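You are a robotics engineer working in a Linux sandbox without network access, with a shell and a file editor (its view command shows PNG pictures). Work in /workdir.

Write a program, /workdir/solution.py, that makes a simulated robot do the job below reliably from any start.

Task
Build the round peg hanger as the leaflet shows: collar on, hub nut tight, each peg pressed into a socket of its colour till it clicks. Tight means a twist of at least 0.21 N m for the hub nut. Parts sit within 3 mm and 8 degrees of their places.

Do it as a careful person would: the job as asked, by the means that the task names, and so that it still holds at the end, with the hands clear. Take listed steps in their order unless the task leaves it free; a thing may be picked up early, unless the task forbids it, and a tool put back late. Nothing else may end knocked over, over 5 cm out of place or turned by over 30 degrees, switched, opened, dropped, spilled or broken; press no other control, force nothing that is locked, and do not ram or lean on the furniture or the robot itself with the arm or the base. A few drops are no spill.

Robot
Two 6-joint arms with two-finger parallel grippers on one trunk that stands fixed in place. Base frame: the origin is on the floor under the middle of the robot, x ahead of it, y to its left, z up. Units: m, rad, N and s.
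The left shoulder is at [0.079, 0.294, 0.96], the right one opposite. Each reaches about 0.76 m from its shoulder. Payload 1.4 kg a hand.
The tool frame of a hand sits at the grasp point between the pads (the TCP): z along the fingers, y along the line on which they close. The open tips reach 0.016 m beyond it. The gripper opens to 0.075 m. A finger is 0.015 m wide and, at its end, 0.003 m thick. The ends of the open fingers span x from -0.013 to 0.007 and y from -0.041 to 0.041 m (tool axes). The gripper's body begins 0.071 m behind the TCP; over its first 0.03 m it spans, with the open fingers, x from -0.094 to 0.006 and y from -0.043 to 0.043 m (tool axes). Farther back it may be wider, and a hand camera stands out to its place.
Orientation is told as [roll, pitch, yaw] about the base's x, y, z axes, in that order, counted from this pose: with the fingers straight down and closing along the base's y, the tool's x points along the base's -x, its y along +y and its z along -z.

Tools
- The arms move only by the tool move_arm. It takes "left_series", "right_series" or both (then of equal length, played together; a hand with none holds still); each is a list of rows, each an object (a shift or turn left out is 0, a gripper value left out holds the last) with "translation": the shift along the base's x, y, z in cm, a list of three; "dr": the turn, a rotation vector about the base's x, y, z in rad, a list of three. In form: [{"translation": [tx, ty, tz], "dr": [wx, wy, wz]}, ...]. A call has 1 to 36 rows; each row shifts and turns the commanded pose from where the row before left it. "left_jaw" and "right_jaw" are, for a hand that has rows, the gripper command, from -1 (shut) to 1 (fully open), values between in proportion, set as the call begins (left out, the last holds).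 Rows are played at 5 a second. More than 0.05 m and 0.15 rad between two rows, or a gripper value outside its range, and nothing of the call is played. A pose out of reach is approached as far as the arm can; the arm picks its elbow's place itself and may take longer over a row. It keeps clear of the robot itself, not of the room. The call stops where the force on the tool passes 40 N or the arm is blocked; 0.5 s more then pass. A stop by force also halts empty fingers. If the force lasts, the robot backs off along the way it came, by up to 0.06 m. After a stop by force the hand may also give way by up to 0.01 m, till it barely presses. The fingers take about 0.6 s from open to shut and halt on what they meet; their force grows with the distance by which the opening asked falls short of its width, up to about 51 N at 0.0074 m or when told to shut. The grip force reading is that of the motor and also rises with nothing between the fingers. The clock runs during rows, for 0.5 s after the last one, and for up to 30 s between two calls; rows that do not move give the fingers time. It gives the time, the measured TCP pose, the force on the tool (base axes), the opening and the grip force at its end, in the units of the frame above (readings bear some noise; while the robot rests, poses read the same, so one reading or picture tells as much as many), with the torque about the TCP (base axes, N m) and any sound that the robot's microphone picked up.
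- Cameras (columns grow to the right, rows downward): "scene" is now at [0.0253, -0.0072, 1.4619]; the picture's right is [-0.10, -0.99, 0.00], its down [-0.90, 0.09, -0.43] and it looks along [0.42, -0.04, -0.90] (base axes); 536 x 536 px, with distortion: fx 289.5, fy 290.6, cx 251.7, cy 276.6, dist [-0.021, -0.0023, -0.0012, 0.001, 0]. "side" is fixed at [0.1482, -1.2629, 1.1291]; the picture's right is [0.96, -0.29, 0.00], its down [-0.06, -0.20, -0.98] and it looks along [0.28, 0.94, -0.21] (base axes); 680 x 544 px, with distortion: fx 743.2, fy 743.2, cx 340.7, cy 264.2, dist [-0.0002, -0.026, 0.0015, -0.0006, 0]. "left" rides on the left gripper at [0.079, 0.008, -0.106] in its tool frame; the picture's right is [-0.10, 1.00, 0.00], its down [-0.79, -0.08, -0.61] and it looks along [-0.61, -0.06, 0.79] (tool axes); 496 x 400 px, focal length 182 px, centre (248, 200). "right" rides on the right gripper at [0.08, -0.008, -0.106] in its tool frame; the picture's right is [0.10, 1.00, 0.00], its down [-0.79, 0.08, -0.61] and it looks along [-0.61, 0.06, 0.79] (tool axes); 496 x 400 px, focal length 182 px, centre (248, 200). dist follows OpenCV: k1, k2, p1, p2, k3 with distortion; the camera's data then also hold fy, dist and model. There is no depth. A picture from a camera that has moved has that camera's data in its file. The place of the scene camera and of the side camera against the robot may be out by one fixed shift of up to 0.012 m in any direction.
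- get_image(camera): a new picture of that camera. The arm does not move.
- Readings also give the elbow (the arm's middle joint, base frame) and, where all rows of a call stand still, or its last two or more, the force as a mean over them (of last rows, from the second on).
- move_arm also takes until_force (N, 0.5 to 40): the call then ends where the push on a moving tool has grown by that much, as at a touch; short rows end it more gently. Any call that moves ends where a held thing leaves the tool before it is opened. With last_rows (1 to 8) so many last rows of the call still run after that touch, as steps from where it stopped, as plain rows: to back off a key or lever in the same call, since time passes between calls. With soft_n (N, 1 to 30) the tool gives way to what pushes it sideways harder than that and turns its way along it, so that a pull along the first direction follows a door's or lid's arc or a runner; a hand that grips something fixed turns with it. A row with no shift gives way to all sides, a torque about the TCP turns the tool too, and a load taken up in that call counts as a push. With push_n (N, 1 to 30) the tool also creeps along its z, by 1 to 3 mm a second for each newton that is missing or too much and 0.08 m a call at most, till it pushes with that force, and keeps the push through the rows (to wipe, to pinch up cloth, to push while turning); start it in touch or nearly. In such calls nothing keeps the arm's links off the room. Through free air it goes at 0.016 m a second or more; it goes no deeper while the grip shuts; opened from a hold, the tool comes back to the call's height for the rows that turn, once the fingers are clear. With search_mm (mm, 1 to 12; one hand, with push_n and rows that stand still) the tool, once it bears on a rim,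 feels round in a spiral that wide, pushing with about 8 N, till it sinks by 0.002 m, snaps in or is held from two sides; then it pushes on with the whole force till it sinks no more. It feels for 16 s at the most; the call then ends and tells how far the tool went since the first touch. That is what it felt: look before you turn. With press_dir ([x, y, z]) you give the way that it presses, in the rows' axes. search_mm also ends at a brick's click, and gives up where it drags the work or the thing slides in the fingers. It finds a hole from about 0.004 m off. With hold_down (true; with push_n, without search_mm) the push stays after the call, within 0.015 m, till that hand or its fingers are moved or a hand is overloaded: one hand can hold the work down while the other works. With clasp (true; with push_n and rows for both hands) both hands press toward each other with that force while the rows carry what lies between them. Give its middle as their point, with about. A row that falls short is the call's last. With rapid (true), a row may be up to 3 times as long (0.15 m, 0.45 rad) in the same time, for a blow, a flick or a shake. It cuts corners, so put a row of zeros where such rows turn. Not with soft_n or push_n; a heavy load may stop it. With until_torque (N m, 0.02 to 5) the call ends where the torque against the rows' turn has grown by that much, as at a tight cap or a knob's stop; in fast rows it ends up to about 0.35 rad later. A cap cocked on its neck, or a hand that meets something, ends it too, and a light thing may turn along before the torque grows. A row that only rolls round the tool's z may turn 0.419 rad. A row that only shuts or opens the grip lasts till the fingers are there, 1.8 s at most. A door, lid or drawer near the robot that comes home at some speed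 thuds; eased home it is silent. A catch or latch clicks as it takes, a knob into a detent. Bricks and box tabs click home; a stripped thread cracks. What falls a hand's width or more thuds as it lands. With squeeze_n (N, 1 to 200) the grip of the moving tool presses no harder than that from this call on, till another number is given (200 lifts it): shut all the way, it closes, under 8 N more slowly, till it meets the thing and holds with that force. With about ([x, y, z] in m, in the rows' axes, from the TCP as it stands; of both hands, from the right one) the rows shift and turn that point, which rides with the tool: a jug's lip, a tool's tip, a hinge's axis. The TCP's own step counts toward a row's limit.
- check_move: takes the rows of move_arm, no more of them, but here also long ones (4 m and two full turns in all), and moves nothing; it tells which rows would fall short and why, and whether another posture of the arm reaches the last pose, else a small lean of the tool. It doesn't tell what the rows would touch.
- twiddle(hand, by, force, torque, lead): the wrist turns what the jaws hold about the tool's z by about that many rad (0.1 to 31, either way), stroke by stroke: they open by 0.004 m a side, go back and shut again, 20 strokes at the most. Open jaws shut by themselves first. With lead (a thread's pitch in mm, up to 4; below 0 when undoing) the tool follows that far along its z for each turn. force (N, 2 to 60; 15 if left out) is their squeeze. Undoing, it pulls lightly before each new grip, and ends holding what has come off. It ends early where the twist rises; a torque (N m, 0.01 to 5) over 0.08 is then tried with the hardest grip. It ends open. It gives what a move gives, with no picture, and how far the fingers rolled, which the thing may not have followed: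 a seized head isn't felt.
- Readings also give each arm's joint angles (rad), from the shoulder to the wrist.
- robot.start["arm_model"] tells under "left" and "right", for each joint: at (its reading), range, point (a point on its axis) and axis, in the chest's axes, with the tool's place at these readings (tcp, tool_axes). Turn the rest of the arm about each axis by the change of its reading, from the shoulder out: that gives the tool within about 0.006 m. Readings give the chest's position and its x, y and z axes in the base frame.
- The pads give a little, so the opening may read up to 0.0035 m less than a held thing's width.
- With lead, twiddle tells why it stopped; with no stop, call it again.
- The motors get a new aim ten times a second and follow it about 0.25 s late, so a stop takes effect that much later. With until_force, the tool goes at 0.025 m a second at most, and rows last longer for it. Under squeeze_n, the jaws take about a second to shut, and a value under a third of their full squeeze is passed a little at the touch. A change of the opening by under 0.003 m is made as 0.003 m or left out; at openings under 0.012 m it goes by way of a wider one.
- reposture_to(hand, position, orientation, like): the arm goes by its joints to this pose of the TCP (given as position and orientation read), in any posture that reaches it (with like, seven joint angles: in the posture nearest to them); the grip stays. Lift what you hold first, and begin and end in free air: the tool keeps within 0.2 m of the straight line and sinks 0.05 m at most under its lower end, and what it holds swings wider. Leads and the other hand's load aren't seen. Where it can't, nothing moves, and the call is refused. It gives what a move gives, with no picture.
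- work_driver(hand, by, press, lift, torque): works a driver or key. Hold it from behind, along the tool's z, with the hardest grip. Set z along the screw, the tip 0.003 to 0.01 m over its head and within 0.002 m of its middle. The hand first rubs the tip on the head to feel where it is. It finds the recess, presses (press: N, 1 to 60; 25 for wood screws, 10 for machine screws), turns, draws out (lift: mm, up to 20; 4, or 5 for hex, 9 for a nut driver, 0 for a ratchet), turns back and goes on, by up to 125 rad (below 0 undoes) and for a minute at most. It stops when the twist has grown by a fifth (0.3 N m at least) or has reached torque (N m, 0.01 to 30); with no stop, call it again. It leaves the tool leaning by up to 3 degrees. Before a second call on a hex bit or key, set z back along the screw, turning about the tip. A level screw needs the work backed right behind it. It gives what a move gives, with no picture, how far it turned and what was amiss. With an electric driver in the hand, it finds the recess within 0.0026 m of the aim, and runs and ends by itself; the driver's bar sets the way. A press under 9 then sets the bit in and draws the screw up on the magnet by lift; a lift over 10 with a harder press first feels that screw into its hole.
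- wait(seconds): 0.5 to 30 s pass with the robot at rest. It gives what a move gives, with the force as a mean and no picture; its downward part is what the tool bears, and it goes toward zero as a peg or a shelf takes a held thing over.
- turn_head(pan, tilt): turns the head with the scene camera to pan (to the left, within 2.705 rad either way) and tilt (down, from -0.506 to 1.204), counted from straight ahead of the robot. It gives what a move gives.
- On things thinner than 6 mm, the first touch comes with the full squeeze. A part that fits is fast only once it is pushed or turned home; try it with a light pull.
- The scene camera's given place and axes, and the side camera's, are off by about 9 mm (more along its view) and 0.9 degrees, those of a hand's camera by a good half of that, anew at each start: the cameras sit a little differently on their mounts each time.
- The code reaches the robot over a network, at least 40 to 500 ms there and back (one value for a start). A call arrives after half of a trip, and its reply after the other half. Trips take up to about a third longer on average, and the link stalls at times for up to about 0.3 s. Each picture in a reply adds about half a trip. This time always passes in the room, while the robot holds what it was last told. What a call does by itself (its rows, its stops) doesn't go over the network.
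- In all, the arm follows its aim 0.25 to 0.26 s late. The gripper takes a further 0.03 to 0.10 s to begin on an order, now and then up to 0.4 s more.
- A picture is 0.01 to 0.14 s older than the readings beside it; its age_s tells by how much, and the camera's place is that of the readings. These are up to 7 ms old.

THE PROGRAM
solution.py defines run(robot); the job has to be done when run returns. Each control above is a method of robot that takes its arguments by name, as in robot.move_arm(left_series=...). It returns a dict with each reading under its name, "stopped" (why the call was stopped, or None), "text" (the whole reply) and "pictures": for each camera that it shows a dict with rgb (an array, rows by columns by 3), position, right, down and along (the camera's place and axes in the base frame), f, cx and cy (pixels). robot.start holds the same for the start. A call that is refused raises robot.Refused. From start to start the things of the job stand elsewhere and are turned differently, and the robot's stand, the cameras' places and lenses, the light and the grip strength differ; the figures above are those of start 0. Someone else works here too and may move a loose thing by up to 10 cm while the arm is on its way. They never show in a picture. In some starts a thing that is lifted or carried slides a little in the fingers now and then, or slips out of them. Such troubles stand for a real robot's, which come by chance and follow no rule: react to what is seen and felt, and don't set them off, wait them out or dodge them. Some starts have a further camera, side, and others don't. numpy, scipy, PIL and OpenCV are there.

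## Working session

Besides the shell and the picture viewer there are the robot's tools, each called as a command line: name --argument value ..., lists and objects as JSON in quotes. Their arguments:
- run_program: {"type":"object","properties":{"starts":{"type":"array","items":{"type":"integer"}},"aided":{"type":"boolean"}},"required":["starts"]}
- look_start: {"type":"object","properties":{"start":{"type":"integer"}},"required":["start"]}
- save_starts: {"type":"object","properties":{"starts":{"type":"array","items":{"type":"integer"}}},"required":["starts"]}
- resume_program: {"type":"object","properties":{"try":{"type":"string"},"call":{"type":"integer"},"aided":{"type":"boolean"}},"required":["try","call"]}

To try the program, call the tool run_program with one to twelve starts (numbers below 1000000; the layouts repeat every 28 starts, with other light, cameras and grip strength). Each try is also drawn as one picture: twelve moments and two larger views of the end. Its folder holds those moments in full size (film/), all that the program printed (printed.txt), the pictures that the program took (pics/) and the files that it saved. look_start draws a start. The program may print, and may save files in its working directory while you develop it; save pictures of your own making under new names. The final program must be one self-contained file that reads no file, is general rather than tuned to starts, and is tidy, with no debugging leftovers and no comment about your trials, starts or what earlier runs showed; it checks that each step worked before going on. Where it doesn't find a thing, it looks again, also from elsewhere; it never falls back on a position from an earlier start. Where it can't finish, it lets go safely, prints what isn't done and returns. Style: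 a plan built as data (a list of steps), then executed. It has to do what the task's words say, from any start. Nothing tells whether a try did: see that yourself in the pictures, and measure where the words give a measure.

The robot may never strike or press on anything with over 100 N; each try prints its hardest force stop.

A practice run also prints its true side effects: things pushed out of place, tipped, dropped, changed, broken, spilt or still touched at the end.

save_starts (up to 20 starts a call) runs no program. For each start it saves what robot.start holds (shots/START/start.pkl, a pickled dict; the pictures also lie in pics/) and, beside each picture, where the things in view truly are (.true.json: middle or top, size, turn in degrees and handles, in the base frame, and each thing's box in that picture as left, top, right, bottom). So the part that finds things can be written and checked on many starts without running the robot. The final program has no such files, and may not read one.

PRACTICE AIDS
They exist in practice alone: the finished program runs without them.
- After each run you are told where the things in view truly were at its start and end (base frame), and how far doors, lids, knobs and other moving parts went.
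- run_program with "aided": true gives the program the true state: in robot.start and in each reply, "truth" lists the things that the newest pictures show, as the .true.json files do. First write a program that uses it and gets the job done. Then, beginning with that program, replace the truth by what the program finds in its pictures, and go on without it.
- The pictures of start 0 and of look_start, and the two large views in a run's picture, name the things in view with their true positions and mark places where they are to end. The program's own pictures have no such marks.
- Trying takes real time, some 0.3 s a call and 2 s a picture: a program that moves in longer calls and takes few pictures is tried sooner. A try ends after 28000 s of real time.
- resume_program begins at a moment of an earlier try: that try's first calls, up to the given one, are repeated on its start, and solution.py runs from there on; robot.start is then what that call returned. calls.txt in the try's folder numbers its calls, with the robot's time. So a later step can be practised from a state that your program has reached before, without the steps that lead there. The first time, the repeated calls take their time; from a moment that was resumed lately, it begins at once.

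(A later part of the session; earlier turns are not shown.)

```bash
cd /workdir && cat src/1_geometry.py src/2_shapes.py
```

```text
"""Builds the round peg hanger: collar on, hub nut tight, each peg clicked into a socket of its colour.

The head camera finds the work. A hand's camera then lays a model of the kit over its picture, which tells
where the fingers, the wheel and the part truly are before every grip and every fit.
"""
import itertools
from functools import partial

import cv2
import numpy as np
from numpy.linalg import inv, norm
from scipy.optimize import linear_sum_assignment
from scipy.spatial import cKDTree
from scipy.spatial.transform import Rotation


class Trouble(Exception):
    """Something did not go as it should."""


# ---------------------------------------------------------------- poses

def shift(p):
    T = np.tile(np.eye(4), np.shape(p)[:-1] + (1, 1))
    T[..., :3, 3] = p
    return T


def up(z):
    return shift(np.multiply.outer(z, [0, 0, 1]))


def turn(axis, angle):
    i, j = (axis + 1) % 3, (axis + 2) % 3
    T = np.tile(np.eye(4), np.shape(angle) + (1, 1))
    T[..., i, i] = T[..., j, j] = np.cos(angle)
    T[..., j, i], T[..., i, j] = np.sin(angle), -np.sin(angle)
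    return T


rx, ry, rz = (partial(turn, axis) for axis in range(3))


def twist(x):
    """The pose with the shift x[:3] and the rotation vector x[3:]."""
    x = np.asarray(x, float)
    T = shift(x[..., :3])
    T[..., :3, :3] = Rotation.from_rotvec(x[..., 3:]).as_matrix()
    return T


def untwist(T):
    return np.r_[T[:3, 3], Rotation.from_matrix(T[:3, :3]).as_rotvec()]


def step_between(A, B):
    """Shift and turn from pose A to pose B, in the base's axes."""
    return np.r_[B[:3, 3] - A[:3, 3], untwist(B @ inv(A))[3:]]


def apply(T, points):
    if np.ndim(points) == 1:
        return T[..., :3, :3] @ points + T[..., :3, 3]
    return points @ T[..., :3, :3].swapaxes(-1, -2) + T[..., None, :3, 3]


def lean(T):
    """The angle between a pose's z and the vertical."""
    return np.arccos(np.clip(T[..., 2, 2], -1, 1))


def grid(*axes):
    return np.stack(np.meshgrid(*axes, indexing='ij'), -1).reshape(-1, len(axes)).astype(float)


def spread(half, step):
    return np.arange(-round(half / step), round(half / step) + 1) * step


def circle(count):
    return np.arange(count) * 2 * np.pi / count


# ---------------------------------------------------------------- the arms' kinematics

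SIDE = {'left': 1.0, 'right': -1.0}
DOWN = ry(np.pi)
SHOULDER, UPPER_ARM, FOREARM, FOREARM_BEND, WRIST = 0.02, 0.264, np.hypot(0.245, 0.06), np.arctan2(0.06, 0.245), 0.074
FLANGE = DOWN @ shift([0.044, 0, 0.1663])
# For each joint: the way to it from the one before, and its axis.
LINKS = [(np.eye(4), 2), (shift([SHOULDER, 0, 0]), 1), (up(UPPER_ARM) @ ry(-FOREARM_BEND), 1),
         (up(FOREARM) @ ry(FOREARM_BEND - np.pi), 1), (up(-WRIST), 0), (np.eye(4), 2)]
LOW = np.array([-2.58, -1.536, 0.24, -1.536, -1.536, -2.059])
HIGH = np.array([2.58, 2.059, 3.054, 1.536, 1.536, 2.059])


def arm_base(hand):
    return np.array([0.06, 0.3 * SIDE[hand], 0.96])


def joint_frames(hand, q):
    frames = [shift(arm_base(hand))]
    for (link, axis), angle in zip(LINKS, np.moveaxis(q, -1, 0)):
        frames.append(frames[-1] @ link @ turn(axis, angle))
    return frames[1:]


def forward(hand, q):
    return joint_frames(hand, q)[-1] @ FLANGE


def jacobian(hand, q, point):
    """How a point of the tool shifts, and the tool turns, with each joint: one row a joint."""
    frames = joint_frames(hand, q)
    at = apply(frames[-1] @ FLANGE, point)
    return np.stack([np.concatenate([np.cross(T[..., :3, axis], at - T[..., :3, 3]), T[..., :3, axis]], -1)
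                     for T, (_, axis) in zip(frames, LINKS)], -2)


def wrist_angles(M):
    return np.arctan2(M[..., 0, 2], M[..., 2, 2]), np.arcsin(np.clip(-M[..., 1, 2], -1, 1)), np.arctan2(M[..., 1, 0], M[..., 1, 1])


def inverse(hand, T, spare=0.0):
    """Joint angles for tool poses, as near as the arm gets, and the stretch that is left over."""
    W = T @ inv(FLANGE)
    x, y, z = np.moveaxis(W[..., :3, 3] - arm_base(hand), -1, 0)
    swing = np.arctan2(y, x)
    pitch, roll, spin = wrist_angles(rz(-swing) @ W)
    out, high = np.hypot(x, y) - SHOULDER + WRIST * np.sin(pitch), z + WRIST * np.cos(pitch)
    stretch, most = np.hypot(out, high), UPPER_ARM + FOREARM - spare
    cosine = (np.clip(stretch, 0.02, most) ** 2 - UPPER_ARM ** 2 - FOREARM ** 2) / (2 * UPPER_ARM * FOREARM)
    elbow = np.arccos(np.minimum(cosine, 1))
    lift = np.arctan2(out, high) - np.arctan2(FOREARM * np.sin(elbow), UPPER_ARM + FOREARM * cosine)
    elbow = elbow + FOREARM_BEND
    return np.stack([swing, lift, elbow, pitch + np.pi - lift - elbow, roll, spin], -1), most - stretch


def read_pose(reply, hand):
    roll, pitch, yaw = reply[hand + '_orientation']
    return shift(reply[hand + '_position']) @ rz(yaw) @ ry(pitch) @ rx(roll) @ DOWN


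# ---------------------------------------------------------------- the kit and the hand, as convex solids

def disc(radius, z0, z1, x=0.0, y=0.0, sides=16):
    return np.array([[x + radius * np.cos(a), y + radius * np.sin(a), z] for z in (z0, z1) for a in circle(sides)])


def box(x0, x1, y0, y1, z0, z1):
    return grid([x0, x1], [y0, y1], [z0, z1])


# Both the bench's frame and the wheel's lie on the mat, in the middle of their thing.
MAT_X, MAT_Y, TABLE_Z, RACK_Z = 0.149, 0.379, -0.008, 0.012
HUB_Z, SOCKET_Z, STUD_Z, THREAD_PITCH = 0.012, 0.0155, 0.0435, 0.00125
RING_HEIGHT, STEM = 0.016, 0.010
RACK_ROWS = (-0.075, 0.005, 0.085)
RACK_HOLES = shift(grid(RACK_ROWS, [-0.332, -0.277, -0.222, 0.222, 0.277, 0.332], [RACK_Z]))
COLOURS = ('white', 'red', 'yellow', 'blue')
SOCKETS = ([(COLOURS[1 + i % 3], shift(apply(rz(a), [0.128, 0, SOCKET_Z]))) for i, a in enumerate(circle(12))]
           + [('white', shift(apply(rz(a + np.pi / 6), [0.068, 0, SOCKET_Z]))) for a in circle(6)])
# Every place on the wheel, with the kind of part that belongs there.
SEATS = [('collar', up(HUB_Z)), ('nut', up(HUB_Z + RING_HEIGHT))] + SOCKETS

BENCH = ([('wood', box(-MAT_X - 0.025, MAT_X + 0.03, -MAT_Y - 0.05, MAT_Y + 0.03, TABLE_Z, TABLE_Z)),
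          ('mat', box(-MAT_X, MAT_X, -MAT_Y, MAT_Y, 0, 0))]
         + [('wood', box(x - 0.0118, x + 0.0118, s * 0.2003, s * 0.3537, 0, RACK_Z)) for s in (1, -1) for x in RACK_ROWS])
RIM_PIECE = np.vstack([apply(rz(a), grid([0.1246, 0.132], [0], [0, 0.0102])) for a in circle(36)[:2]])
WHEEL = ([('teal', apply(rz(a), RIM_PIECE)) for a in circle(36)]
         + [('teal', apply(rz(a + np.pi / 6), box(0, 0.128, -0.0031, 0.0031, 0, 0.010))) for a in circle(6)]
         + [('teal', disc(0.0177, 0, HUB_Z, sides=24))]
         + [('teal', disc(0.0089, 0, 0.0145, *T[:2, 3])) for _, T in SOCKETS]
         + [(colour, disc(0.0092, 0.0148, SOCKET_Z, *T[:2, 3])) for colour, T in SOCKETS]
         + [('hole', disc(0.0032, SOCKET_Z, SOCKET_Z, *T[:2, 3], sides=10)) for _, T in SOCKETS])
STUD = [[('teal', disc(0.004, HUB_Z, 0.026, sides=12))], [('steel', disc(0.004, HUB_Z + RING_HEIGHT, STUD_Z, sides=12))]]

# For keeping clear, things are filled with balls of this radius.
BALL = 0.007
BENCH_BALLS = np.vstack([grid([x - 0.005, x + 0.005], s * np.arange(0.206, 0.35, 0.006), [RACK_Z - BALL])
                         for s in (1, -1) for x in RACK_ROWS])
WHEEL_BALLS = np.vstack([apply(rz(circle(120)), [0.128, 0, 0.004]), grid([0], [0], np.arange(0.005, STUD_Z - 0.004, 0.004))]
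                        + [apply(rz(a + np.pi / 6), grid(np.arange(0.006, 0.128, 0.006), [0], [0.003])) for a in circle(6)]
                        + [disc(0.003, SOCKET_Z - BALL, 0, *T[:2, 3], sides=4) for _, T in SOCKETS])


class Peg:
    """A peg about the seat of its flange. Its stem points down z and its legs spread along y."""
    opening, widths = 0.036, (0.008, 0.026)
    pad = np.array([-0.003, 0, 0])
    tip = np.array([0, 0, -STEM])
    spins = rz(circle(2))
    easy_tilt = np.radians(18)
    core, surround = 0.004, 0.05

    def __init__(self, colour):
        size = 1.25 if colour == 'white' else 1.0
        legs = [[(s * 0.0066, 0.033), (s * 0.0098, 0.0045), (s * 0.008, 0.0045), (0, 0.036)] for s in (1, -1)]
        head = [(s * y, z) for s in (1, -1) for y, z in ((0.0036, 0.060), (0.0066, 0.0445), (0.0066, 0.033))]
        slabs = [size * np.array([[x, y, z] for x in (-0.0058, 0.0058) for y, z in side]) for side in legs + [head]]
        pieces = [disc(0.0028, -STEM, 0, sides=10), disc(0.0062, 0, 0.002, sides=12), disc(0.002, 0, 0.035 * size, sides=6)]
        self.material, self.body = colour, [(colour, points) for points in pieces + slabs]
        self.top, self.grip_z, self.middle = 0.060 * size, 0.048 * size, np.array([0, 0, 0.027 * size])
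        self.balls = np.vstack([grid([0], [0], np.linspace(-0.004, self.top - 0.005, 14)),
                                grid([0], [-0.004 * size, 0.004 * size], np.linspace(0.006, 0.02, 3))])
        self.faces = [0, np.pi / 2]

    def solids(self, eye, sunk):
        return self.body[1:] if sunk else self.body

    def poses_at_rest(self):
        """Ways to lie on a level top, about the middle."""
        return [rz(a) @ ry(np.pi / 2) @ rz(side) for a in circle(24) for side in (0, np.pi / 2)]


class Ring:
    """The collar or the nut, about the middle of its underside."""
    opening, widths = 0.042, (0.022, 0.033)
    pad = np.array([0, 0, 0.007])
    tip = np.zeros(3)
    spins = rz(circle(36))
    easy_tilt = np.radians(15)
    core, surround = 0.009, 0.022
    top, grip_z, middle = RING_HEIGHT, 0.011, np.array([0, 0, RING_HEIGHT / 2])
    faces = [0]

    def __init__(self, material, radius, boss):
        self.material, self.boss = material, boss
        self.body = [(material, disc(0.009, 0, boss))] * (boss > 0) + [(material, disc(radius, boss, RING_HEIGHT, sides=24))]
        self.balls = disc(radius - BALL, BALL, RING_HEIGHT - BALL, sides=8)

    def solids(self, eye, sunk):
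        ends = [0] * int(eye[2] < 0) + [RING_HEIGHT] * int(eye[2] > RING_HEIGHT)
        return self.body + [('hole', disc(0.0045, z, z, sides=12)) for z in ends if self.boss and not sunk]

    def poses_at_rest(self):
        """Ways to lie on a level top or over an edge, about the middle."""
        tilted = [rz(a) @ ry(tilt) for a in circle(12) for tilt in (0.45, 0.85, np.pi / 2)]
        return [np.eye(4)] + tilted + [ry(np.pi)] * (self.boss > 0)


SHAPES = {'collar': Ring('black', 0.015, 0), 'nut': Ring('orange', 0.014, 0.005), **{colour: Peg(colour) for colour in COLOURS}}

# Sections of a finger: z, front x, back x, thickness.
FINGER = np.array([[15.5, 5.5, 3.5, 0.2], [12, 7, -3.7, 1.4], [2, 7, -12.8, 3.4], [-12, 7, -22.2, 5.6],
                   [-26, 7, -30.1, 11.1], [-40, 7, -41, 17.1], [-54, 7, -55, 22.8]]) / 1000
HAND_BODY = [('unknown', box(-0.094, 0.009, -0.08, 0.08, -0.1, -0.050))]
CAMERA = np.array([0.079, 0, -0.106])
FULL_OPENING = 0.075


def finger_sections(width):
    """Triangles across each finger, from the tip back."""
    return np.array([[[[x, s * (width / 2 + y), z] for x, y in ((front, thick), (front, -0.001), (back, -0.001))]
                      for z, front, back, thick in FINGER] for s in (1, -1)])


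def finger_solids(width):
    return [('hand', np.vstack(cuts[i:i + 2])) for cuts in finger_sections(width) for i in range(len(cuts) - 1)]


def hand_points(width):
    """Points on the outside of the fingers, the gripper's body and the camera."""
    cuts = finger_sections(width)
    cuts = np.concatenate([cuts, (cuts[:, 1:] + cuts[:, :-1]) / 2], 1)
    fingers = np.concatenate([cuts, (cuts[:, :, :1] + cuts[:, :, 2:]) / 2], 2).reshape(-1, 3)
    body = grid([-0.094, -0.045, 0.007], spread(0.06, 0.015), [-0.071])
    boom = grid([0.025, 0.04, 0.055], [0], [-0.1])
    camera = CAMERA + np.vstack([0.017 * s * np.eye(3) + [0, y, 0] for s in (1, -1) for y in (-0.008, 0.008)])
    return np.vstack([fingers, body, boom, camera])
```

```bash
cd /workdir && cat src/3_vision.py src/4_work.py
```

```text
# ---------------------------------------------------------------- pictures

# The look of each material against the mat: red-green, yellow-blue and brightness.
MATERIALS = {'unknown': (0, 0, 0), 'mat': (0, 0, 0), 'wood': (.11, .18, .04), 'teal': (-.27, -.05, 0), 'red': (.38, .20, -.03),
             'yellow': (.06, .28, .08), 'blue': (-.11, -.27, -.03), 'white': (0, .01, .12), 'hole': (0, 0, -.14),
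             'steel': (0, 0, .06), 'orange': (.28, .28, .04), 'black': (0, 0, -.22), 'hand': (0, 0, -.16)}
CODE = {name: i for i, name in enumerate(MATERIALS)}
LOOK = np.array(list(MATERIALS.values()))
NEAR = 0.012


def ramp(x, x0, x1):
    return np.clip((x - x0) / (x1 - x0), 0, 1)


class View:
    """An undistorted picture with its pinhole data and the look of each pixel."""

    def __init__(self, picture):
        rgb = np.ascontiguousarray(picture['rgb'])
        self.f = float(picture['f'])
        self.centre = np.array([picture['cx'], picture['cy']]) - 0.5
        if 'dist' in picture:
            old, new = (np.array([[self.f, 0, self.centre[0]], [0, fy, self.centre[1]], [0, 0, 1]]) for fy in (picture['fy'], self.f))
            rgb = cv2.undistort(rgb, old, np.array(picture['dist'], float), None, new)
        self.rgb = cv2.GaussianBlur(rgb.astype(np.float32), (0, 0), 0.6)
        self.h, self.w = rgb.shape[:2]
        axes = Rotation.from_matrix(np.array([picture['right'], picture['down'], picture['along']]).T)
        self.told = twist(np.r_[picture['position'], axes.as_rotvec()])
        self.balance(np.zeros((self.h, self.w), bool))

    def balance(self, mat):
        """Takes the colour of the pixels that show the mat as neutral."""
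        pixels = self.rgb[mat]
        pixels = pixels[pixels.max(1) < 245]
        grey = np.full(3, 120.0)
        if len(pixels) > 200:
            total = pixels.sum(1, keepdims=True) + 1
            grey = np.median(pixels / total, axis=0) * np.median(total)
        r, g, b = np.moveaxis((self.rgb + 4) / (grey + 4).astype(np.float32), -1, 0)
        total = r + g + b
        self.look = np.dstack([(r - g) / (total + 0.15), (r + g - 2 * b) / (2 * total + 0.3), 0.2 * np.log(total / 3)])

    def pixels(self, P):
        return P[..., :2] / P[..., 2:] * self.f + self.centre

    def rays(self, uv):
        return np.concatenate([(uv - self.centre) / self.f, np.ones(uv.shape[:-1] + (1,))], -1)

    def on_plane(self, uv, T):
        """The points (camera frame) where the pixels' rays meet the xy plane of T."""
        rays = self.rays(uv)
        return rays * (T[:3, 3] @ T[:3, 2] / (rays @ T[:3, 2]))[..., None]


def sample(image, uv):
    uv = uv.astype(np.float32)
    return cv2.remap(image, uv[..., 0], uv[..., 1], cv2.INTER_LINEAR)


def likeness(look, material):
    """How much pixels look like a material, from 0 to 1."""
    red, yellow, bright = np.moveaxis(look, -1, 0)
    strength = np.hypot(red, yellow)
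    if material == 'black':
        return ramp(bright, -0.10, -0.17) * ramp(strength, 0.16, 0.10)
    if material == 'white':
        return ramp(bright, 0.03, 0.07) * ramp(strength, 0.10, 0.06)
    weak, strong, width = {'wood': (0.04, 0.2, 0.25), 'teal': (0.04, 0.12, 0.5), 'blue': (0.06, 0.14, 0.4), 'red': (0.08, 0.2, 0.22),
                           'yellow': (0.1, 0.2, 0.2), 'orange': (0.2, 0.3, 0.22)}[material]
    off = np.angle((red + 1j * yellow) / complex(*MATERIALS[material][:2]))
    return (ramp(strength, weak, strong) * np.exp(-0.5 * (off / width) ** 2)).astype(np.float32)


def outline(view, P):
    """Corners (camera frame) and pixels of a convex solid's silhouette."""
    ahead = P[:, 2] > NEAR
    if not ahead.all():
        if not ahead.any():
            return None
        a, b = P[ahead][:, None], P[~ahead][None]
        P = np.vstack([P[ahead], (a + (b - a) * (NEAR - a[..., 2:]) / (b[..., 2:] - a[..., 2:])).reshape(-1, 3)])
    uv = view.pixels(P)
    if (uv.max(0) < -40).any() or (uv.min(0) > [view.w + 40, view.h + 40]).any():
        return None
    hull = cv2.convexHull(uv.astype(np.float32), returnPoints=False)[:, 0]
    return (P[hull], uv[hull]) if len(hull) > 2 else None


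class Painting:
    """The model as a camera should see it. Things are (solids, pose in the camera frame, poses that move it), back to front."""

    def __init__(self, view, things):
        self.view, self.things = view, things
        self.solid = np.zeros((2 * view.h, 2 * view.w), np.int32)
        material, owner, self.corners = [0], [-1], [None]
        for k, (solids, T, _) in enumerate(things):
            for name, points in solids:
                shape = outline(view, apply(T, points))
                if shape is not None:
                    cv2.fillConvexPoly(self.solid, np.round((shape[1] * 2 + 0.5) * 8).astype(np.int32), len(owner), shift=3)
                    material.append(CODE[name]), owner.append(k), self.corners.append(shape[0])
        self.material, self.owner = np.array(material), np.array(owner)

    def materials(self):
        return self.material[self.solid[::2, ::2]]

    def moved_by(self, block):
        """The pixels of the things that a pose moves."""
        return np.array([block in thing[2] for thing in self.things] + [False])[self.owner][self.solid[::2, ::2]]

    def edges(self, spacing):
        """Visible points on the outlines: place, normal in the picture, inner and outer material, and thing."""
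        view, material = self.view, self.material
        chosen = [i for i, k in enumerate(self.owner) if i and self.things[k][2]]
        if not chosen:
            raise Trouble('the camera does not face the work')
        A = np.vstack([self.corners[i] for i in chosen])
        B = np.vstack([np.roll(self.corners[i], -1, 0) for i in chosen])
        index = np.concatenate([np.full(len(self.corners[i]), i) for i in chosen])
        a, along = view.pixels(A), view.pixels(B) - view.pixels(A)
        length = norm(along, axis=1) + 1e-9
        ends = np.cumsum(length)
        at = np.arange(spacing / 2, ends[-1], spacing)
        e = np.searchsorted(ends, at)
        t = (1 - (ends[e] - at) / length[e])[:, None]
        uv = a[e] + along[e] * t
        P = view.rays(uv) / ((1 - t) / A[e, 2:] + t / B[e, 2:])
        n = along[e][:, ::-1] * [1, -1] / length[e, None]
        keep = ((uv > 4) & (uv < [view.w - 5, view.h - 5])).all(1)
        P, uv, n, index = P[keep], uv[keep], n[keep], index[e][keep]
        within, inner, outer, beyond = (self.solid[tuple(np.round((uv + d * n) * 2 + 0.5).astype(int).T[::-1])]
                                        for d in (-1.8, -0.8, 1.0, 2.2))
        own, other = material[index], material[outer]
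        keep = ((inner == index) & (outer < index) & (other != own) & (material[beyond] == other) & (material[within] == own)
                & (own > 0) & ((other > 0) | (own != CODE['wood'])))
        return P[keep], n[keep], own[keep], other[keep], self.owner[index][keep]


def find_edges(view, uv, n, inner, outer, reach):
    """The offset of the picture's edge along each normal, and how clear that edge is (0 to 1)."""
    t = spread(reach + 3, 0.5)
    look = sample(view.look, uv[:, None] + n[:, None] * t[:, None])
    step, t = look[:, :-6] - look[:, 6:], t[3:-3]
    expected = LOOK[inner] - LOOK[outer]
    size = norm(expected, axis=1, keepdims=True) + 1e-6
    score = np.einsum('ntc,nc->nt', step, expected / size) / np.maximum(size, 0.1)
    anything = (outer == 0) | np.isin(inner, [CODE['white'], CODE['steel'], CODE['hand']])
    score[anything] = norm(step[anything], axis=2) / 0.12
    near = np.tanh(1.5 * score) * np.exp(-0.5 * (t / (1.3 * reach)) ** 2) + 0.05 * np.minimum(score, 3)
    best, rows = np.argmax(np.where(np.abs(t) <= reach, near, -9), 1), np.arange(len(uv))
    fine = spread(2.5, 0.5)
    rgb = sample(view.rgb, uv[:, None] + n[:, None] * (t[best, None] + fine)[..., None])
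    slope = np.einsum('ntc,nc->nt', rgb[:, :-2] - rgb[:, 2:], rgb[:, 1] - rgb[:, -2])
    peak = 1 + np.argmax(slope[:, 1:-1], 1)
    before, top, after = (slope[rows, peak + k] for k in (-1, 0, 1))
    between = np.clip(0.5 * (after - before) / np.maximum(2 * top - before - after, 1e-6), -1, 1)
    return t[best] + fine[peak + 1] + 0.5 * between, ramp(score[rows, best], 0.15, 0.6)


def edge_jacobian(view, P, n, T):
    """How the edges' offsets change when the thing at T (camera frame) moves by a twist in its own frame."""
    g = np.column_stack([n, -(n * P[:, :2]).sum(1) / P[:, 2]]) * view.f / P[:, 2:] @ T[:3, :3]
    return np.hstack([g, np.cross(apply(inv(T), P), g)])


def fit_poses(view, scene, poses, sigmas, reaches, priors=None):
    """Fits several poses to the picture at once. Gives them, and how many of each one's edges were found and sought.

    scene(poses) gives the things to paint, and for each pose the frame that it sets.
    """
    priors = poses if priors is None else priors
    stiff = np.diag(np.concatenate(sigmas) ** -2.0)
    found = sought = np.zeros(len(poses))
    for reach in reaches:
        things, frames = scene(poses)
        P, n, inner, outer, owner = Painting(view, things).edges(2.5)
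        if len(P) < 8:
            break
        offset, clear = find_edges(view, view.pixels(P), n, inner, outer, reach)
        moved = np.array([[b in thing[2] for b in range(len(poses))] for thing in things])[owner]
        J = np.hstack([edge_jacobian(view, P, n, T) * moved[:, b, None] for b, T in enumerate(frames)])
        off = np.concatenate([untwist(inv(prior) @ T) for prior, T in zip(priors, poses)])
        x = np.zeros(len(off))
        for scale in np.geomspace(reach, max(0.2 * reach, 0.5), 8):
            weight = clear / (1 + ((offset - J @ x) / scale) ** 2) ** 2
            x = np.linalg.solve(J.T @ (J * weight[:, None]) + stiff, J.T @ (weight * offset) - stiff @ off)
        poses = [T @ twist(step) for T, step in zip(poses, x.reshape(-1, 6))]
        block = np.array([max(thing[2], default=0) for thing in things])[owner]
        found = np.bincount(block, (clear > 0.3) & (np.abs(offset - J @ x) < 0.9), len(poses))
        sought = np.bincount(block, minlength=len(poses))
    return poses, found, sought


def match_colours(view, things, block, floor, frame, stages):
    """The move, within a frame, that best lays the colours of what a pose moves over those of the picture.

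    Each stage is a list of twists to try after the best one so far.
    """
    painting = Painting(view, things)
    materials, chosen = painting.materials(), painting.moved_by(block)
    colours = ('teal', 'red', 'yellow', 'blue', 'wood')
    model = np.dstack([likeness(LOOK, name)[materials] for name in colours])
    around = (cv2.dilate(chosen.astype(np.uint8), np.ones((9, 9))) > 0) & (materials > 0) & (materials != CODE['hand'])
    move = np.eye(4)
    if around.sum() < 50:
        return move
    model = cv2.GaussianBlur((model - model[around].mean(0)).astype(np.float32) * around[..., None], (0, 0), 1.5)
    seen = cv2.GaussianBlur(np.dstack([likeness(view.look, name) * (materials != CODE['hand']) for name in colours]), (0, 0), 1.5)
    seen[[0, -1]] = seen[:, [0, -1]] = 0
    v, u = np.nonzero(around)
    pick = np.random.default_rng(0).permutation(len(u))[:1500]
    points = apply(inv(frame), view.on_plane(np.column_stack([u, v])[pick], floor))
    weight = model[v[pick], u[pick]]
    for stage in stages:
        tries, scores = move @ twist(stage), []
        for some in np.array_split(tries, 1 + len(tries) // 300):
            x = np.clip(np.round(view.pixels(apply(frame @ some, points))), 0, [view.w - 1, view.h - 1]).astype(int)
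            scores.append(np.einsum('gpc,pc->g', seen[x[..., 1], x[..., 0]], weight))
        move = tries[np.argmax(np.concatenate(scores))]
    return move


def match_outline(view, things, block, frame, twists):
    """The move, within its frame, that lays the outline of what a pose moves on the clearest edges."""
    P, n, _, _, owner = Painting(view, things).edges(3.0)
    own = np.array([block in thing[2] for thing in things])[owner]
    if own.sum() < 8:
        return np.eye(4)
    moves = twist(twists)
    uv = view.pixels(apply(frame @ moves, apply(inv(frame), P[own])))
    step = sample(view.look, uv + 1.2 * n[own]) - sample(view.look, uv - 1.2 * n[own])
    return moves[np.argmax(np.tanh(norm(step, axis=2) / 0.12).mean(1))]


def planar(shift_range, shift_step, turns):
    return grid(spread(shift_range, shift_step), spread(shift_range, shift_step), [0], [0], [0], turns)


# ---------------------------------------------------------------- what is where

FREE, FLAT = [0.03] * 3 + [0.1] * 3, np.array([1, 1, 1e-3, 1e-3, 1e-3, 1])
WIDE_REACHES, CLOSE_REACHES = (8, 6, 4, 2.5, 2, 2), (4, 3, 2, 2)
SEARCH = grid(spread(0.19, 0.004), spread(0.52, 0.004), [0.005]).reshape(len(spread(0.19, 0.004)), -1, 3)


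class Part:
    """A part, what it is on (the bench, the wheel, an arm, or None while that isn't known) and its pose there."""

    def __init__(self, kind, on=None, pose=None):
        self.kind, self.shape = kind, SHAPES[kind]
        self.put(on, pose, sunk=on is not None)

    def put(self, on, pose=None, sunk=False, seat=None):
        self.on, self.pose, self.sunk, self.seat = on, pose, sunk, seat

    def play(self):
        """How far its pose may be out."""
        if isinstance(self.shape, Ring):
            return [1e-6, 1e-6, 0.002, 1e-6, 1e-6, 1e-6] if self.sunk else [0.003] * 3 + [0.05, 0.05, 1e-6]
        return [0.001] * 3 + [0.03, 0.03, 0.1] if self.sunk else [0.002] * 3 + [0.04] * 3


class Sight:
    """A picture and the poses fitted to it: the bench in the camera's frame, the wheel on the bench, and some parts."""

    def __init__(self, work, view, bench, parts=(), arm=None):
        self.work, self.view, self.parts, self.arm = work, view, list(parts), arm
        self.poses = [bench, work.wheel] + [part.pose for part in parts]
        self.found = self.sought = np.zeros(len(self.poses))

    def scene(self, poses):
        wheel = poses[0] @ poses[1]
        holders = {'bench': (poses[0], [0]), 'wheel': (wheel, [0, 1])}
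        if self.arm:
            holders[self.arm] = (self.arm.mount, [])
        frames = [poses[0], wheel] + [holders[part.on][0] @ pose for part, pose in zip(self.parts, poses[2:])]
        standing, held = [((solids, wheel, [0, 1]), solids[0][1][-1, 2]) for solids in STUD], []
        for part in self.work.parts:
            if part.on in holders:
                T, blocks = holders[part.on]
                if part in self.parts:
                    block = 2 + self.parts.index(part)
                    T, blocks = frames[block], blocks + [block]
                else:
                    T = T @ part.pose
                thing = (part.shape.solids(inv(T)[:3, 3], part.sunk), T, blocks)
                (held if part.on is self.arm else standing).append((thing, part.pose[2, 3] + part.shape.top))
        eye, to_bench = inv(poses[0])[:3, 3], inv(poses[0])
        standing.sort(key=lambda entry: 0.05 * entry[1] - norm((to_bench @ entry[0][1])[:2, 3] - eye[:2]))
        things = [(BENCH, poses[0], [0]), (WHEEL, wheel, [0, 1])] + [thing for thing, _ in standing + held]
        if self.arm:
            things += [(finger_solids(self.arm.width), self.arm.mount, []), (HAND_BODY, self.arm.mount, [])]
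        return things, frames

    def paint(self):
        return Painting(self.view, self.scene(self.poses)[0])

    def balance(self):
        self.view.balance(self.paint().materials() == CODE['mat'])

    def fit(self, reaches, bench=FREE, wheel=0.002, loosen=1):
        sigmas = [bench, FLAT * [wheel, wheel, wheel, 1e-3, 1e-3, 10 * wheel]] + [np.multiply(p.play(), loosen) for p in self.parts]
        self.poses, self.found, self.sought = fit_poses(self.view, self.scene, self.poses, sigmas, reaches)

    def support(self, *blocks):
        """The share of their edges that the picture bears out."""
        return self.found[list(blocks)].sum() / (self.sought[list(blocks)].sum() + 3)

    def sound(self):
        """Whether the picture bears out the bench and the wheel, as far as it shows them."""
        return self.support(0, 1) > 0.55 and all(self.support(b) > 0.4 or self.sought[b] < 80 for b in (0, 1))

    def match(self, block, frame, stages):
        return match_colours(self.view, self.scene(self.poses)[0], block, self.poses[0] @ up(0.005), frame, stages)

    def seek_camera(self):
        """Turns the camera till the model's colours lie on the picture's."""
        step = 3 / self.view.f
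        stages = [grid([0], [0], [0], spread(0.15, step), spread(0.15, step), spread(0.1, 0.05)),
                  grid([0], [0], [0], spread(step, step / 2), spread(step, step / 2), spread(0.024, 0.012))]
        self.poses[0] = self.match(0, np.eye(4), stages) @ self.poses[0]

    def seek_wheel(self, distance):
        """Shifts and turns the wheel till its colours lie on the picture's."""
        stages = [planar(distance, 0.006, [0]), planar(0.004, 0.002, spread(np.pi / 2, 0.03))]
        self.poses[1] = self.poses[1] @ self.match(1, self.poses[0] @ self.poses[1], stages)

    def share(self, part):
        """How much the picture shows a part's colour where the part should be."""
        pixels = self.paint().moved_by(2 + self.parts.index(part))
        return likeness(self.view.look[pixels], part.shape.material).sum() / (pixels.sum() + 5)

    def stand_out(self, material):
        """For each pixel, how far it leans toward a material more than the bare top does, and whether the model has it bare."""
        red, yellow, bright = np.moveaxis(self.view.look, -1, 0)
        tint = np.hypot(red, yellow)
        toward = {'black': -bright, 'white': bright, 'orange': np.maximum(red, 0), 'red': np.maximum(red, 0),
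                  'yellow': np.maximum(yellow, 0), 'blue': np.maximum(-yellow, 0)}[material].copy()
        painting = self.paint()
        materials = painting.materials()
        mat, table = materials == CODE['mat'], painting.solid[::2, ::2] == 1
        for top, sampled in ((mat, mat), (~mat, table)):
            toward[top] -= np.median(toward[sampled]) if sampled.any() else 0
        if material in ('black', 'white'):
            toward = np.minimum(toward, toward * ramp(tint, 0.09, 0.05))
        bare = mat | table | (painting.solid[::2, ::2] == 0)
        return toward.astype(np.float32), cv2.erode(bare.astype(np.float32), np.ones((3, 3)))

    def contrast(self, kind):
        """For each place of the search grid, how much it looks more like a part of this kind than all around it."""
        shape = SHAPES[kind]
        toward, bare = self.stand_out(shape.material)
        P = apply(self.poses[0], SEARCH.reshape(-1, 3))
        across = np.cross(P, [0, 1, 0])
        axes = np.stack([across, np.cross(P, across)], 1)
        axes /= norm(axes, axis=2, keepdims=True)

        def around(radius, count):
            points = P[:, None] + radius * apply(rz(circle(count)), [1, 0, 0])[:, :2] @ axes
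            uv = np.where(points[..., 2:] > NEAR, self.view.pixels(points), -9)
            return sample(toward, uv), sample(bare, uv) > 0.5
        (inner, bare_inner), (outer, bare_outer) = around(shape.core, 8), around(shape.surround, 12)
        inside = (inner * bare_inner).sum(1) / np.maximum(bare_inner.sum(1), 1)
        outside = np.sort(np.where(bare_outer, outer, -9), 1)[:, -3:].mean(1)
        score = np.where((bare_inner.sum(1) > 2) & (bare_outer.sum(1) > 4), inside - outside, 0) * np.sqrt(bare_inner.mean(1))
        return cv2.GaussianBlur(score.reshape(SEARCH.shape[:2]), (0, 0), 0.7)


def likely_spots(sights, kind):
    """Places on the bench where a part of this kind may lie, the likeliest first."""
    score = sum(sight.contrast(kind) for sight in sights)
    peaks = (score == cv2.dilate(score, np.ones((15, 15)))) & (score > 0.015)
    likely_spots.scores = np.sort(score[peaks])[::-1]  # DEV
    return SEARCH[peaks][np.argsort(-score[peaks])]


class Work:
    """The bench (mat and racks) in the base frame, the wheel on it, and the parts."""

    def __init__(self):
        self.bench, self.wheel = shift([0.45, 0, 0.75]), np.eye(4)
        self.parts = [Part('collar'), Part('nut')]

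    def frame(self, on):
        return self.bench if on == 'bench' else self.bench @ self.wheel if on == 'wheel' else on.tool()

    def where(self, part):
        return self.frame(part.on) @ part.pose

    def find_bench(self, view):
        """Finds the wheel and the mat in a picture of the head's camera."""
        sight = Sight(self, view, inv(view.told) @ self.bench)
        sight.poses[0] = sight.poses[0] @ sight.match(1, sight.poses[0], [planar(0.3, 0.008, [0]), planar(0.008, 0.002, [0])])
        sight.poses[0] = sight.poses[0] @ sight.match(0, sight.poses[0], [planar(0, 1, spread(0.8, 0.02))])
        sight.balance()
        sight.seek_wheel(0.012)
        sight.fit((5, 4, 3, 2, 2, 2), wheel=0.01)
        sight.balance()
        return sight

    def read_racks(self, sight):
        """Lists the pegs in the racks by their colours."""
        eye = inv(sight.poses[0])[:3, 3]
        order = np.argsort(-norm(RACK_HOLES[:, :2, 3] - eye[:2], axis=1))
        painting = Painting(sight.view, [(SHAPES['red'].body[3:], sight.poses[0] @ RACK_HOLES[i], [i]) for i in order])
        for i, hole in enumerate(RACK_HOLES):
            look = sight.view.look[painting.moved_by(i)]
            shares = [0.15] + [likeness(look, colour).sum() / (len(look) + 5) for colour in COLOURS[1:]]
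            self.parts.append(Part(COLOURS[np.argmax(shares)], 'bench', hole))
```

```bash
cd /workdir && cat src/5_arm.py src/6_plan.py src/7_job.py
```

```text
# ---------------------------------------------------------------- moving an arm

STIFFNESS = np.array([80.0, 80, 80, 10, 10, 10])
# A joint's give under load, in the motor and behind it; and how far friction holds it back.
GIVE = 1 / STIFFNESS + 1 / np.array([2000.0, 2000, 2000, 80, 80, 80])
LAG = np.array([4.0, 11, 10, 6, 7, 6]) / 1000
BACKLASH = np.array([0.004, 0, 0, 0, 0, 0])
ROW_SHIFT, ROW_TURN, MOST_ROWS = 0.046, 0.14, 36
SPARE_STRETCH = 0.003


class Arm:
    """One arm: its command (aim), its readings (q) and what its camera has told about their error."""

    def __init__(self, robot, hand):
        self.robot, self.hand = robot, hand
        self.take(robot.start)
        self.aim, self.in_step, self.opening, self.heard = self.q.copy(), False, FULL_OPENING, ''
        self.lag, self.way = np.array([LAG, LAG]), np.zeros(6)
        self.offset, self.bend, self.checked = np.zeros(3), np.zeros(6), False
        self.mount = self.told_mount = inv(View(robot.start['pictures'][hand]).told) @ read_pose(robot.start, hand)

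    def take(self, reply):
        self.reply = reply
        self.q = inverse(self.hand, read_pose(reply, self.hand))[0]
        self.width = reply[self.hand + '_width']

    def view(self):
        view = View(self.robot.get_image(camera=self.hand)['pictures'][self.hand])
        self.q = inverse(self.hand, view.told @ self.told_mount)[0]
        return view

    def fit_mount(self, view):
        """Finds where the camera sits on the hand, from the fingers' outline."""
        def scene(poses):
            return [(finger_solids(self.width), poses[0], [0]), (HAND_BODY, poses[0], [])], poses
        steps = spread(0.0135, 0.0015)
        start = self.told_mount @ match_outline(view, scene([self.told_mount])[0], 0, self.told_mount, grid(steps, steps, steps, [0], [0], [0]))
        (mount,), found, sought = fit_poses(view, scene, [start], [[0.004] * 3 + [0.002] * 3], (3, 2.5, 2, 2), [self.told_mount])
        return mount, found[0] / (sought[0] + 1)

    def tool(self, q=None):
        """The tool's true pose."""
        return shift(self.offset) @ forward(self.hand, (self.q if q is None else q) + self.bend)

    def motors(self, T):
        """The readings at which the tool truly is at T, and the stretch that is then left over."""
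        q, spare = inverse(self.hand, shift(-self.offset) @ T, SPARE_STRETCH)
        return q - self.bend, spare

    def correct(self, T):
        """Takes in that the tool truly is at T."""
        forearm = joint_frames(self.hand, self.q * [1, 1, 1, 0, 0, 0])[-1]
        self.bend[3:] = wrist_angles(inv(forearm) @ T @ inv(FLANGE)) - self.q[3:]
        self.offset = self.offset + T[:3, 3] - self.tool()[:3, 3]
        self.checked = True

    def give(self, q, force, point):
        """How far the commands must lead the joints for a point of the tool to press down with this force."""
        return -force * jacobian(self.hand, q + self.bend, point)[..., 2] * GIVE

    def play(self, aims, opening=None):
        """Plays joint commands as rows, and raises Trouble if they were not followed to the end."""
        self.opening = self.opening if opening is None else opening
        steps, last, self.heard = [], self.aim, ''
        for aim in np.clip(aims, LOW + 0.02, HIGH - 0.02):
            x = step_between(forward(self.hand, last), forward(self.hand, aim))
            count = int(max(norm(x[:3]) / ROW_SHIFT, norm(x[3:]) / ROW_TURN)) + 1
            steps += list(np.linspace(last, aim, count + 1)[1:])
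            last = aim
        for i in range(0, len(steps), MOST_ROWS):
            some = steps[i:i + MOST_ROWS]
            poses = forward(self.hand, np.array([self.aim] + some))
            rows = [{'translation': (100 * x[:3]).tolist(), 'dr': x[3:].tolist()} for x in map(step_between, poses, poses[1:])]
            self.take(self.robot.move_arm(**{self.hand + '_series': rows, self.hand + '_jaw': 2 * self.opening / FULL_OPENING - 1}))
            self.aim = some[-1]
            self.heard += self.reply.get('heard', '')
            fault = self.reply['stopped'] or next((key for key in self.reply if 'out of reach' in key), None)
            if fault:
                self.aim, self.in_step = self.q.copy(), False
                raise Trouble(fault)

    def grip(self, opening):
        self.play([self.aim] * 3, opening)

    def jump(self, T):
        """Goes to a pose by the joints, which also puts the robot's command in step with the aim."""
        q = self.motors(T)[0]
        T = forward(self.hand, q)
        angles = Rotation.from_matrix((T @ DOWN)[:3, :3]).as_euler('xyz')
        self.take(self.robot.reposture_to(hand=self.hand, position=T[:3, 3].tolist(), orientation=angles.tolist()))
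        self.aim, self.in_step = (self.q.copy(), False) if self.reply['stopped'] else (q, True)

    def line(self, A, B, step):
        """Tool poses along a straight move that starts and ends gently."""
        qa, qb = self.motors(A)[0], self.motors(B)[0]
        count = int(1.4 * max(norm(B[:3, 3] - A[:3, 3]) / step, np.abs(qb - qa)[3:].max() / 0.13)) + 1
        t = np.arange(1, count + 1)[:, None] / count
        t = t - 0.4 * np.sin(2 * np.pi * t) / (2 * np.pi)
        poses = self.tool(qa + (qb - qa) * t)
        poses[:, :3, 3] = A[:3, 3] + (B[:3, 3] - A[:3, 3]) * t
        return poses

    def led(self, path):
        """Commands for a path of joint angles, each joint led by what its friction holds back."""
        aims, last, lead = [], self.q, np.clip(self.aim - self.q, -self.lag[0], self.lag[1])
        for q in path:
            moves = np.abs(q - last) > 0.0004
            self.way = np.where(moves, np.sign(q - last), self.way)
            lead = np.where(moves, np.where(self.way > 0, self.lag[1], -self.lag[0]), lead)
            aims.append(q + lead)
            last = np.where(moves, q, last)
        return np.array(aims)

    def glide(self, path, opening=None):
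        """Follows a path of joint angles through free air, and learns the friction from where it ends."""
        moved = np.abs(np.array(path) - self.q).max(0) > 0.001
        self.play(self.led(path), opening)
        for j in np.flatnonzero(moved):
            side = int(self.way[j] > 0)
            seen = np.clip(self.way[j] * (self.aim[j] - self.q[j]), 0.3 * LAG[j], 2.5 * LAG[j])
            self.lag[side, j] += 0.7 * (seen - self.lag[side, j])

    def travel(self, poses, opening=None, step=0.04):
        path = np.vstack([self.line(A, B, step) for A, B in zip([self.tool()] + poses, poses)])
        self.glide(self.motors(path)[0], opening)

    def miss(self, T, point):
        return apply(T, point) - apply(self.tool(), point)

    def nudge(self, T, point, height=0.001):
        """One short move that brings a point of the tool to where T puts it. Joints that would do more harm than good stay put."""
        goal = self.motors(T)[0]
        J = jacobian(self.hand, goal + self.bend, point) / [0.0003, 0.0003, height, 0.02, 0.02, 0.03]
        used = np.array(list(itertools.product((0, 1), repeat=6)))
        A = used[:, :, None] * J
        left = (goal - self.q) @ J
        steps = np.linalg.solve(A @ A.swapaxes(1, 2) + np.eye(6), (A @ left)[..., None])[..., 0]
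        doubt = np.where(np.sign(steps) == self.way, 0.15 * LAG, 0.35 * LAG + BACKLASH) * used
        step = steps[np.argmin(((steps @ J - left) ** 2).sum(1) + doubt ** 2 @ (J ** 2).sum(1))]
        count = int(norm(self.miss(T, point)) / 0.012) + 1
        self.glide(np.linspace(self.q, self.q + step, count + 1)[1:])

    def settle(self, T, point, across, height, tries=4):
        """Nudges till the point is within the given distances of its place, as far as the readings tell."""
        for _ in range(tries):
            miss = self.miss(T, point)
            if norm(miss[:2]) < across and abs(miss[2]) < height:
                return
            self.nudge(T, point, height / 1.5)
            note('nudge', miss * 1000, '->', self.miss(T, point) * 1000)  # DEV

    def press(self, poses, forces, point, opening=None):
        """Moves through tool poses while a point of the tool bears down with the given forces."""
        path = self.motors(np.array(poses))[0]
        self.play(self.led(path) + self.give(path, np.reshape(forces, (-1, 1)), point), opening)


# ---------------------------------------------------------------- choosing how to hold a part

TILTS = np.radians(np.arange(-50, 76, 5))
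BASE_PLATE, COLUMN_RADIUS = np.array([0.158, 0.42, 0.835]), 0.06
BACKDROP_X = 0.178
MOST_PRESS = 30.0


def hold_at(height, face, tilt, pad):
    """The tool's pose in a part's frame, with a point of the pads on the part's axis."""
    return up(height) @ rz(face) @ ry(-np.asarray(tilt)) @ DOWN @ shift(-pad)


def holds_of(shape):
    """The ways to hold a part, and how awkward each one is in itself."""
    face, tilt = grid(shape.faces, TILTS).T
    return hold_at(shape.grip_z, face, tilt, shape.pad), 0.5 * ((tilt - shape.easy_tilt) / 0.6) ** 2 + (face != 0)


def pinch(margin, least, wanted):
    """A cost that is nothing with a wide margin, 1 with the least one and endless beyond."""
    return np.where(margin < least, np.inf, ramp(margin, wanted, least) ** 2)


class Room:
    """What a hand has to keep clear of."""

    def __init__(self, work, without=None):
        self.bench = work.bench
        balls = [apply(work.bench, BENCH_BALLS), apply(work.frame('wheel'), WHEEL_BALLS)]
        balls += [apply(work.where(part), part.shape.balls) for part in work.parts if part.on in ('bench', 'wheel') and part is not without]
        self.balls = cKDTree(np.vstack(balls))

    def gaps(self, points):
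        """For points in the base frame, the gap to the things around and the one to the top below."""
        x, y, z = np.moveaxis(apply(inv(self.bench), points), -1, 0)
        things = self.balls.query(points, distance_upper_bound=0.04)[0] - BALL
        backdrop = np.maximum(BACKDROP_X - x, (z - 0.06 - 1.5 * (x - BACKDROP_X)) / 1.8)
        on_mat = (np.abs(x) < MAT_X + 0.003) & (np.abs(y) < MAT_Y + 0.003)
        return np.minimum(things, backdrop), z - np.where(on_mat, 0, TABLE_Z)

    def cost(self, arm, T, opening, force=0.0, rise=0.03):
        """How tight it is for an arm to stand at each of these tool poses, to press there and to rise from there."""
        shape, T = T.shape[:-2], T.reshape(-1, 4, 4)
        q, spare = arm.motors(T)
        cost = (pinch(np.minimum(spare, arm.motors(up(rise) @ T)[1]), 0.003, 0.04)
                + pinch(np.minimum(q - LOW, HIGH - q).min(1), 0.1, 0.35))
        ok = np.flatnonzero(cost < np.inf)
        hand = hand_points(opening)
        pressing = q[ok] + arm.give(q[ok], force, np.array([0, 0, 0.03]))
        P = apply(forward(arm.hand, pressing), hand)
        plate = (np.abs(P) - BASE_PLATE).max(2)
        column = np.maximum(norm(P[..., :2] - arm_base(arm.hand)[:2], axis=2) - COLUMN_RADIUS, P[..., 2] - 1.1)
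        cost[ok] += pinch(np.minimum(plate, column).min(1), 0.002, 0.02) + pinch(np.minimum(pressing - LOW, HIGH - pressing).min(1), 0.03, 0.1)
        ok = np.flatnonzero(cost < np.inf)
        things, floor = self.gaps(apply(T[ok], hand))
        tips = hand[:, 2] > -0.02
        cost[ok] += (2 * pinch(np.minimum(things, np.where(tips, 1, floor - 0.005)).min(1), 0.003, 0.018)
                     + pinch(floor.min(1), 0.0005, 0.003))
        return cost.reshape(shape)

    def best_spins(self, arm, shape, places, holds, force=0.0):
        """For each place of a part and each hold: the least cost over the turns that leave the part alike, and that turn."""
        cost = self.cost(arm, np.array(places)[:, None, None] @ shape.spins[:, None] @ holds, shape.opening, force)
        return cost.min(1), shape.spins[cost.argmin(1)]


# ---------------------------------------------------------------- the job

SAFE_Z = 0.115


class Place:
    """Where a part is to go: on the wheel (with the number of its seat) or on the bench."""

    def __init__(self, on, pose, sunk, seat=None):
        self.on, self.pose, self.sunk, self.seat = on, pose, sunk, seat


class Job:
    def __init__(self, robot):
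        self.robot, self.work = robot, Work()
        self.arms = [Arm(robot, hand) for hand in SIDE]
        self.active, self.sights, self.snap_force = None, [], 12.0

    # -------- getting about

    def held(self, arm):
        return next((part for part in self.work.parts if part.on is arm), None)

    def raised(self, arm, T):
        """Tool poses lifted till the hand and what it holds pass over everything on the bench."""
        part = self.held(arm)
        points = np.vstack([hand_points(arm.opening)] + ([apply(part.pose, part.shape.balls)] if part else []))
        lowest = apply(T, points)[..., 2].min(-1) - BALL
        return up(np.maximum(self.work.bench[2, 3] + SAFE_Z - lowest, 0)) @ T

    def fly(self, arm, T, opening=None):
        """Up, across and down to a tool pose, with the other arm out of the way."""
        if self.active is not arm:
            self.park()
        self.active = arm
        if not arm.in_step:
            self.rise(arm)
        A, B = self.raised(arm, arm.tool()), self.raised(arm, T)
        path = [arm.line(arm.tool(), A, 0.04), self.raised(arm, arm.line(A, B, 0.04)), arm.line(B, T, 0.03)]
        arm.glide(arm.motors(np.vstack(path))[0], opening)

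    def rise(self, arm):
        arm.travel([self.raised(arm, arm.tool())], step=0.02)
        if not arm.in_step:
            arm.jump(arm.tool())

    def rest_pose(self, arm):
        return shift(arm_base(arm.hand)) @ rz(0.85 * SIDE[arm.hand]) @ shift([0.28, 0, 0.02]) @ DOWN

    def park(self):
        if self.active:
            self.fly(self.active, self.rest_pose(self.active))
        self.active = None

    # -------- seeing

    def look(self, arm, part=None):
        """Takes a picture from a hand and corrects by it where that hand and the wheel are."""
        view = arm.view()
        for searches in range(3):
            sight = Sight(self.work, view, arm.mount @ inv(arm.tool()) @ self.work.bench, [part] if part else [], arm)
            sight.balance()
            if searches or not arm.checked:
                sight.seek_camera()
                sight.balance()
            if searches > 1:
                sight.seek_wheel(0.12)
            sight.fit(WIDE_REACHES)
            tool = self.work.bench @ inv(sight.poses[0]) @ arm.mount
            moved = norm(tool[:3, 3] - arm.tool()[:3, 3])
            note('look', searches, sight.found.astype(int), sight.sought.astype(int), 'moved', (tool[:3, 3] - arm.tool()[:3, 3]) * 1000, 'wheel', untwist(sight.poses[1])[[0, 1, 5]] * 1000, *([untwist(inv(part.pose) @ sight.poses[2]) * 1000] if part else []))  # DEV
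            keep(sight)  # DEV
            if sight.sound() and moved < (0.02 if arm.checked else 0.06):
                arm.correct(tool)
                self.work.wheel = sight.poses[1]
                return sight
        raise Trouble('the %s camera does not make out the work' % arm.hand)

    def look_from_above(self):
        """A picture from the head with the arms out of the way; it tells where the wheel is."""
        self.park()
        for searches in range(2):
            view = View(self.robot.get_image(camera='scene')['pictures']['scene'])
            sight = Sight(self.work, view, self.seen_from_head)
            sight.balance()
            if searches:
                sight.seek_wheel(0.13)
            sight.fit((3, 2, 2, 2), wheel=0.005)
            note('head', sight.found.astype(int), sight.sought.astype(int), 'wheel', untwist(sight.poses[1])[[0, 1, 5]] * 1000)  # DEV
            keep(sight)  # DEV
            if sight.support(1) > 0.35:
                self.work.wheel = sight.poses[1]
                return sight
        raise Trouble('the wheel is not in sight')

    def vantage(self, spot, distance, arms):
        """The arm and tool pose that best show a spot of the bench between the fingers."""
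        yaw, tilt = grid(circle(24), np.radians(np.arange(-40, 41, 10))).T
        room, choices = Room(self.work), []
        for arm in arms:
            ahead = distance * inv(arm.mount)[:3, 2]
            poses = self.work.bench @ shift(spot) @ hold_at(0, yaw, tilt, ahead)
            poses = self.raised(arm, poses) if not arm.checked else poses
            cost = room.cost(arm, poses, FULL_OPENING, rise=0) + 0.5 * tilt ** 2 + 0.1 * arm.motors(poses)[0][:, 5] ** 2
            cost += 3 * pinch(room.gaps(apply(poses, hand_points(FULL_OPENING)))[0].min(1), 0.012, 0.03)
            choices.append((cost.min(), arm, poses[cost.argmin()]))
        cost, arm, T = min(choices, key=lambda choice: choice[0])
        if cost == np.inf:
            raise Trouble('no hand can look there')
        return arm, T

    # -------- the steps of the plan

    def survey(self):
        """Finds the work from the head, then checks each hand against it."""
        for arm in self.arms:
            arm.jump(self.rest_pose(arm))
        for pan, tilt in ((0, 1.05), (-0.35, 0.95), (0.35, 0.95), (0, 0.75)):
            self.robot.turn_head(pan=pan, tilt=tilt)
            view = View(self.robot.get_image(camera='scene')['pictures']['scene'])
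            sight = self.work.find_bench(view)
            keep(sight)  # DEV
            if min(sight.support(0), sight.support(1)) > 0.35:
                break
        else:
            raise Trouble('the wheel and its mat are not in sight')
        seen = view.told @ sight.poses[0]
        self.work.bench = shift(seen[:3, 3]) @ rz(np.arctan2(seen[1, 0], seen[0, 0]))
        self.work.wheel, self.seen_from_head = sight.poses[1], sight.poses[0]
        self.work.read_racks(sight)
        note('bench', untwist(self.work.bench) * 1000, ''.join(p.kind[0] for p in self.work.parts))  # DEV
        self.sights = [Sight(self.work, view, sight.poses[0])]
        for arm in self.arms:
            self.check_hand(arm)

    def check_hand(self, arm):
        mounts = [arm.fit_mount(View(self.robot.start['pictures'][arm.hand]))]
        self.fly(arm, self.vantage([0, 0.2 * SIDE[arm.hand], 0], 0.2, [arm])[1], 0.03)
        mounts.append(arm.fit_mount(arm.view()))
        arm.grip(FULL_OPENING)
        mounts.append(arm.fit_mount(arm.view()))
        note('mounts', *[(untwist(inv(arm.told_mount) @ m)[:3] * 1000, round(s, 2)) for m, s in mounts])  # DEV
        arm.mount = arm.told_mount @ twist(np.median([untwist(inv(arm.told_mount) @ mount) for mount, _ in mounts], axis=0))
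        self.sights.append(self.look(arm))
        note('error', arm.offset * 1000, arm.bend[3:] * 1000)  # DEV
```

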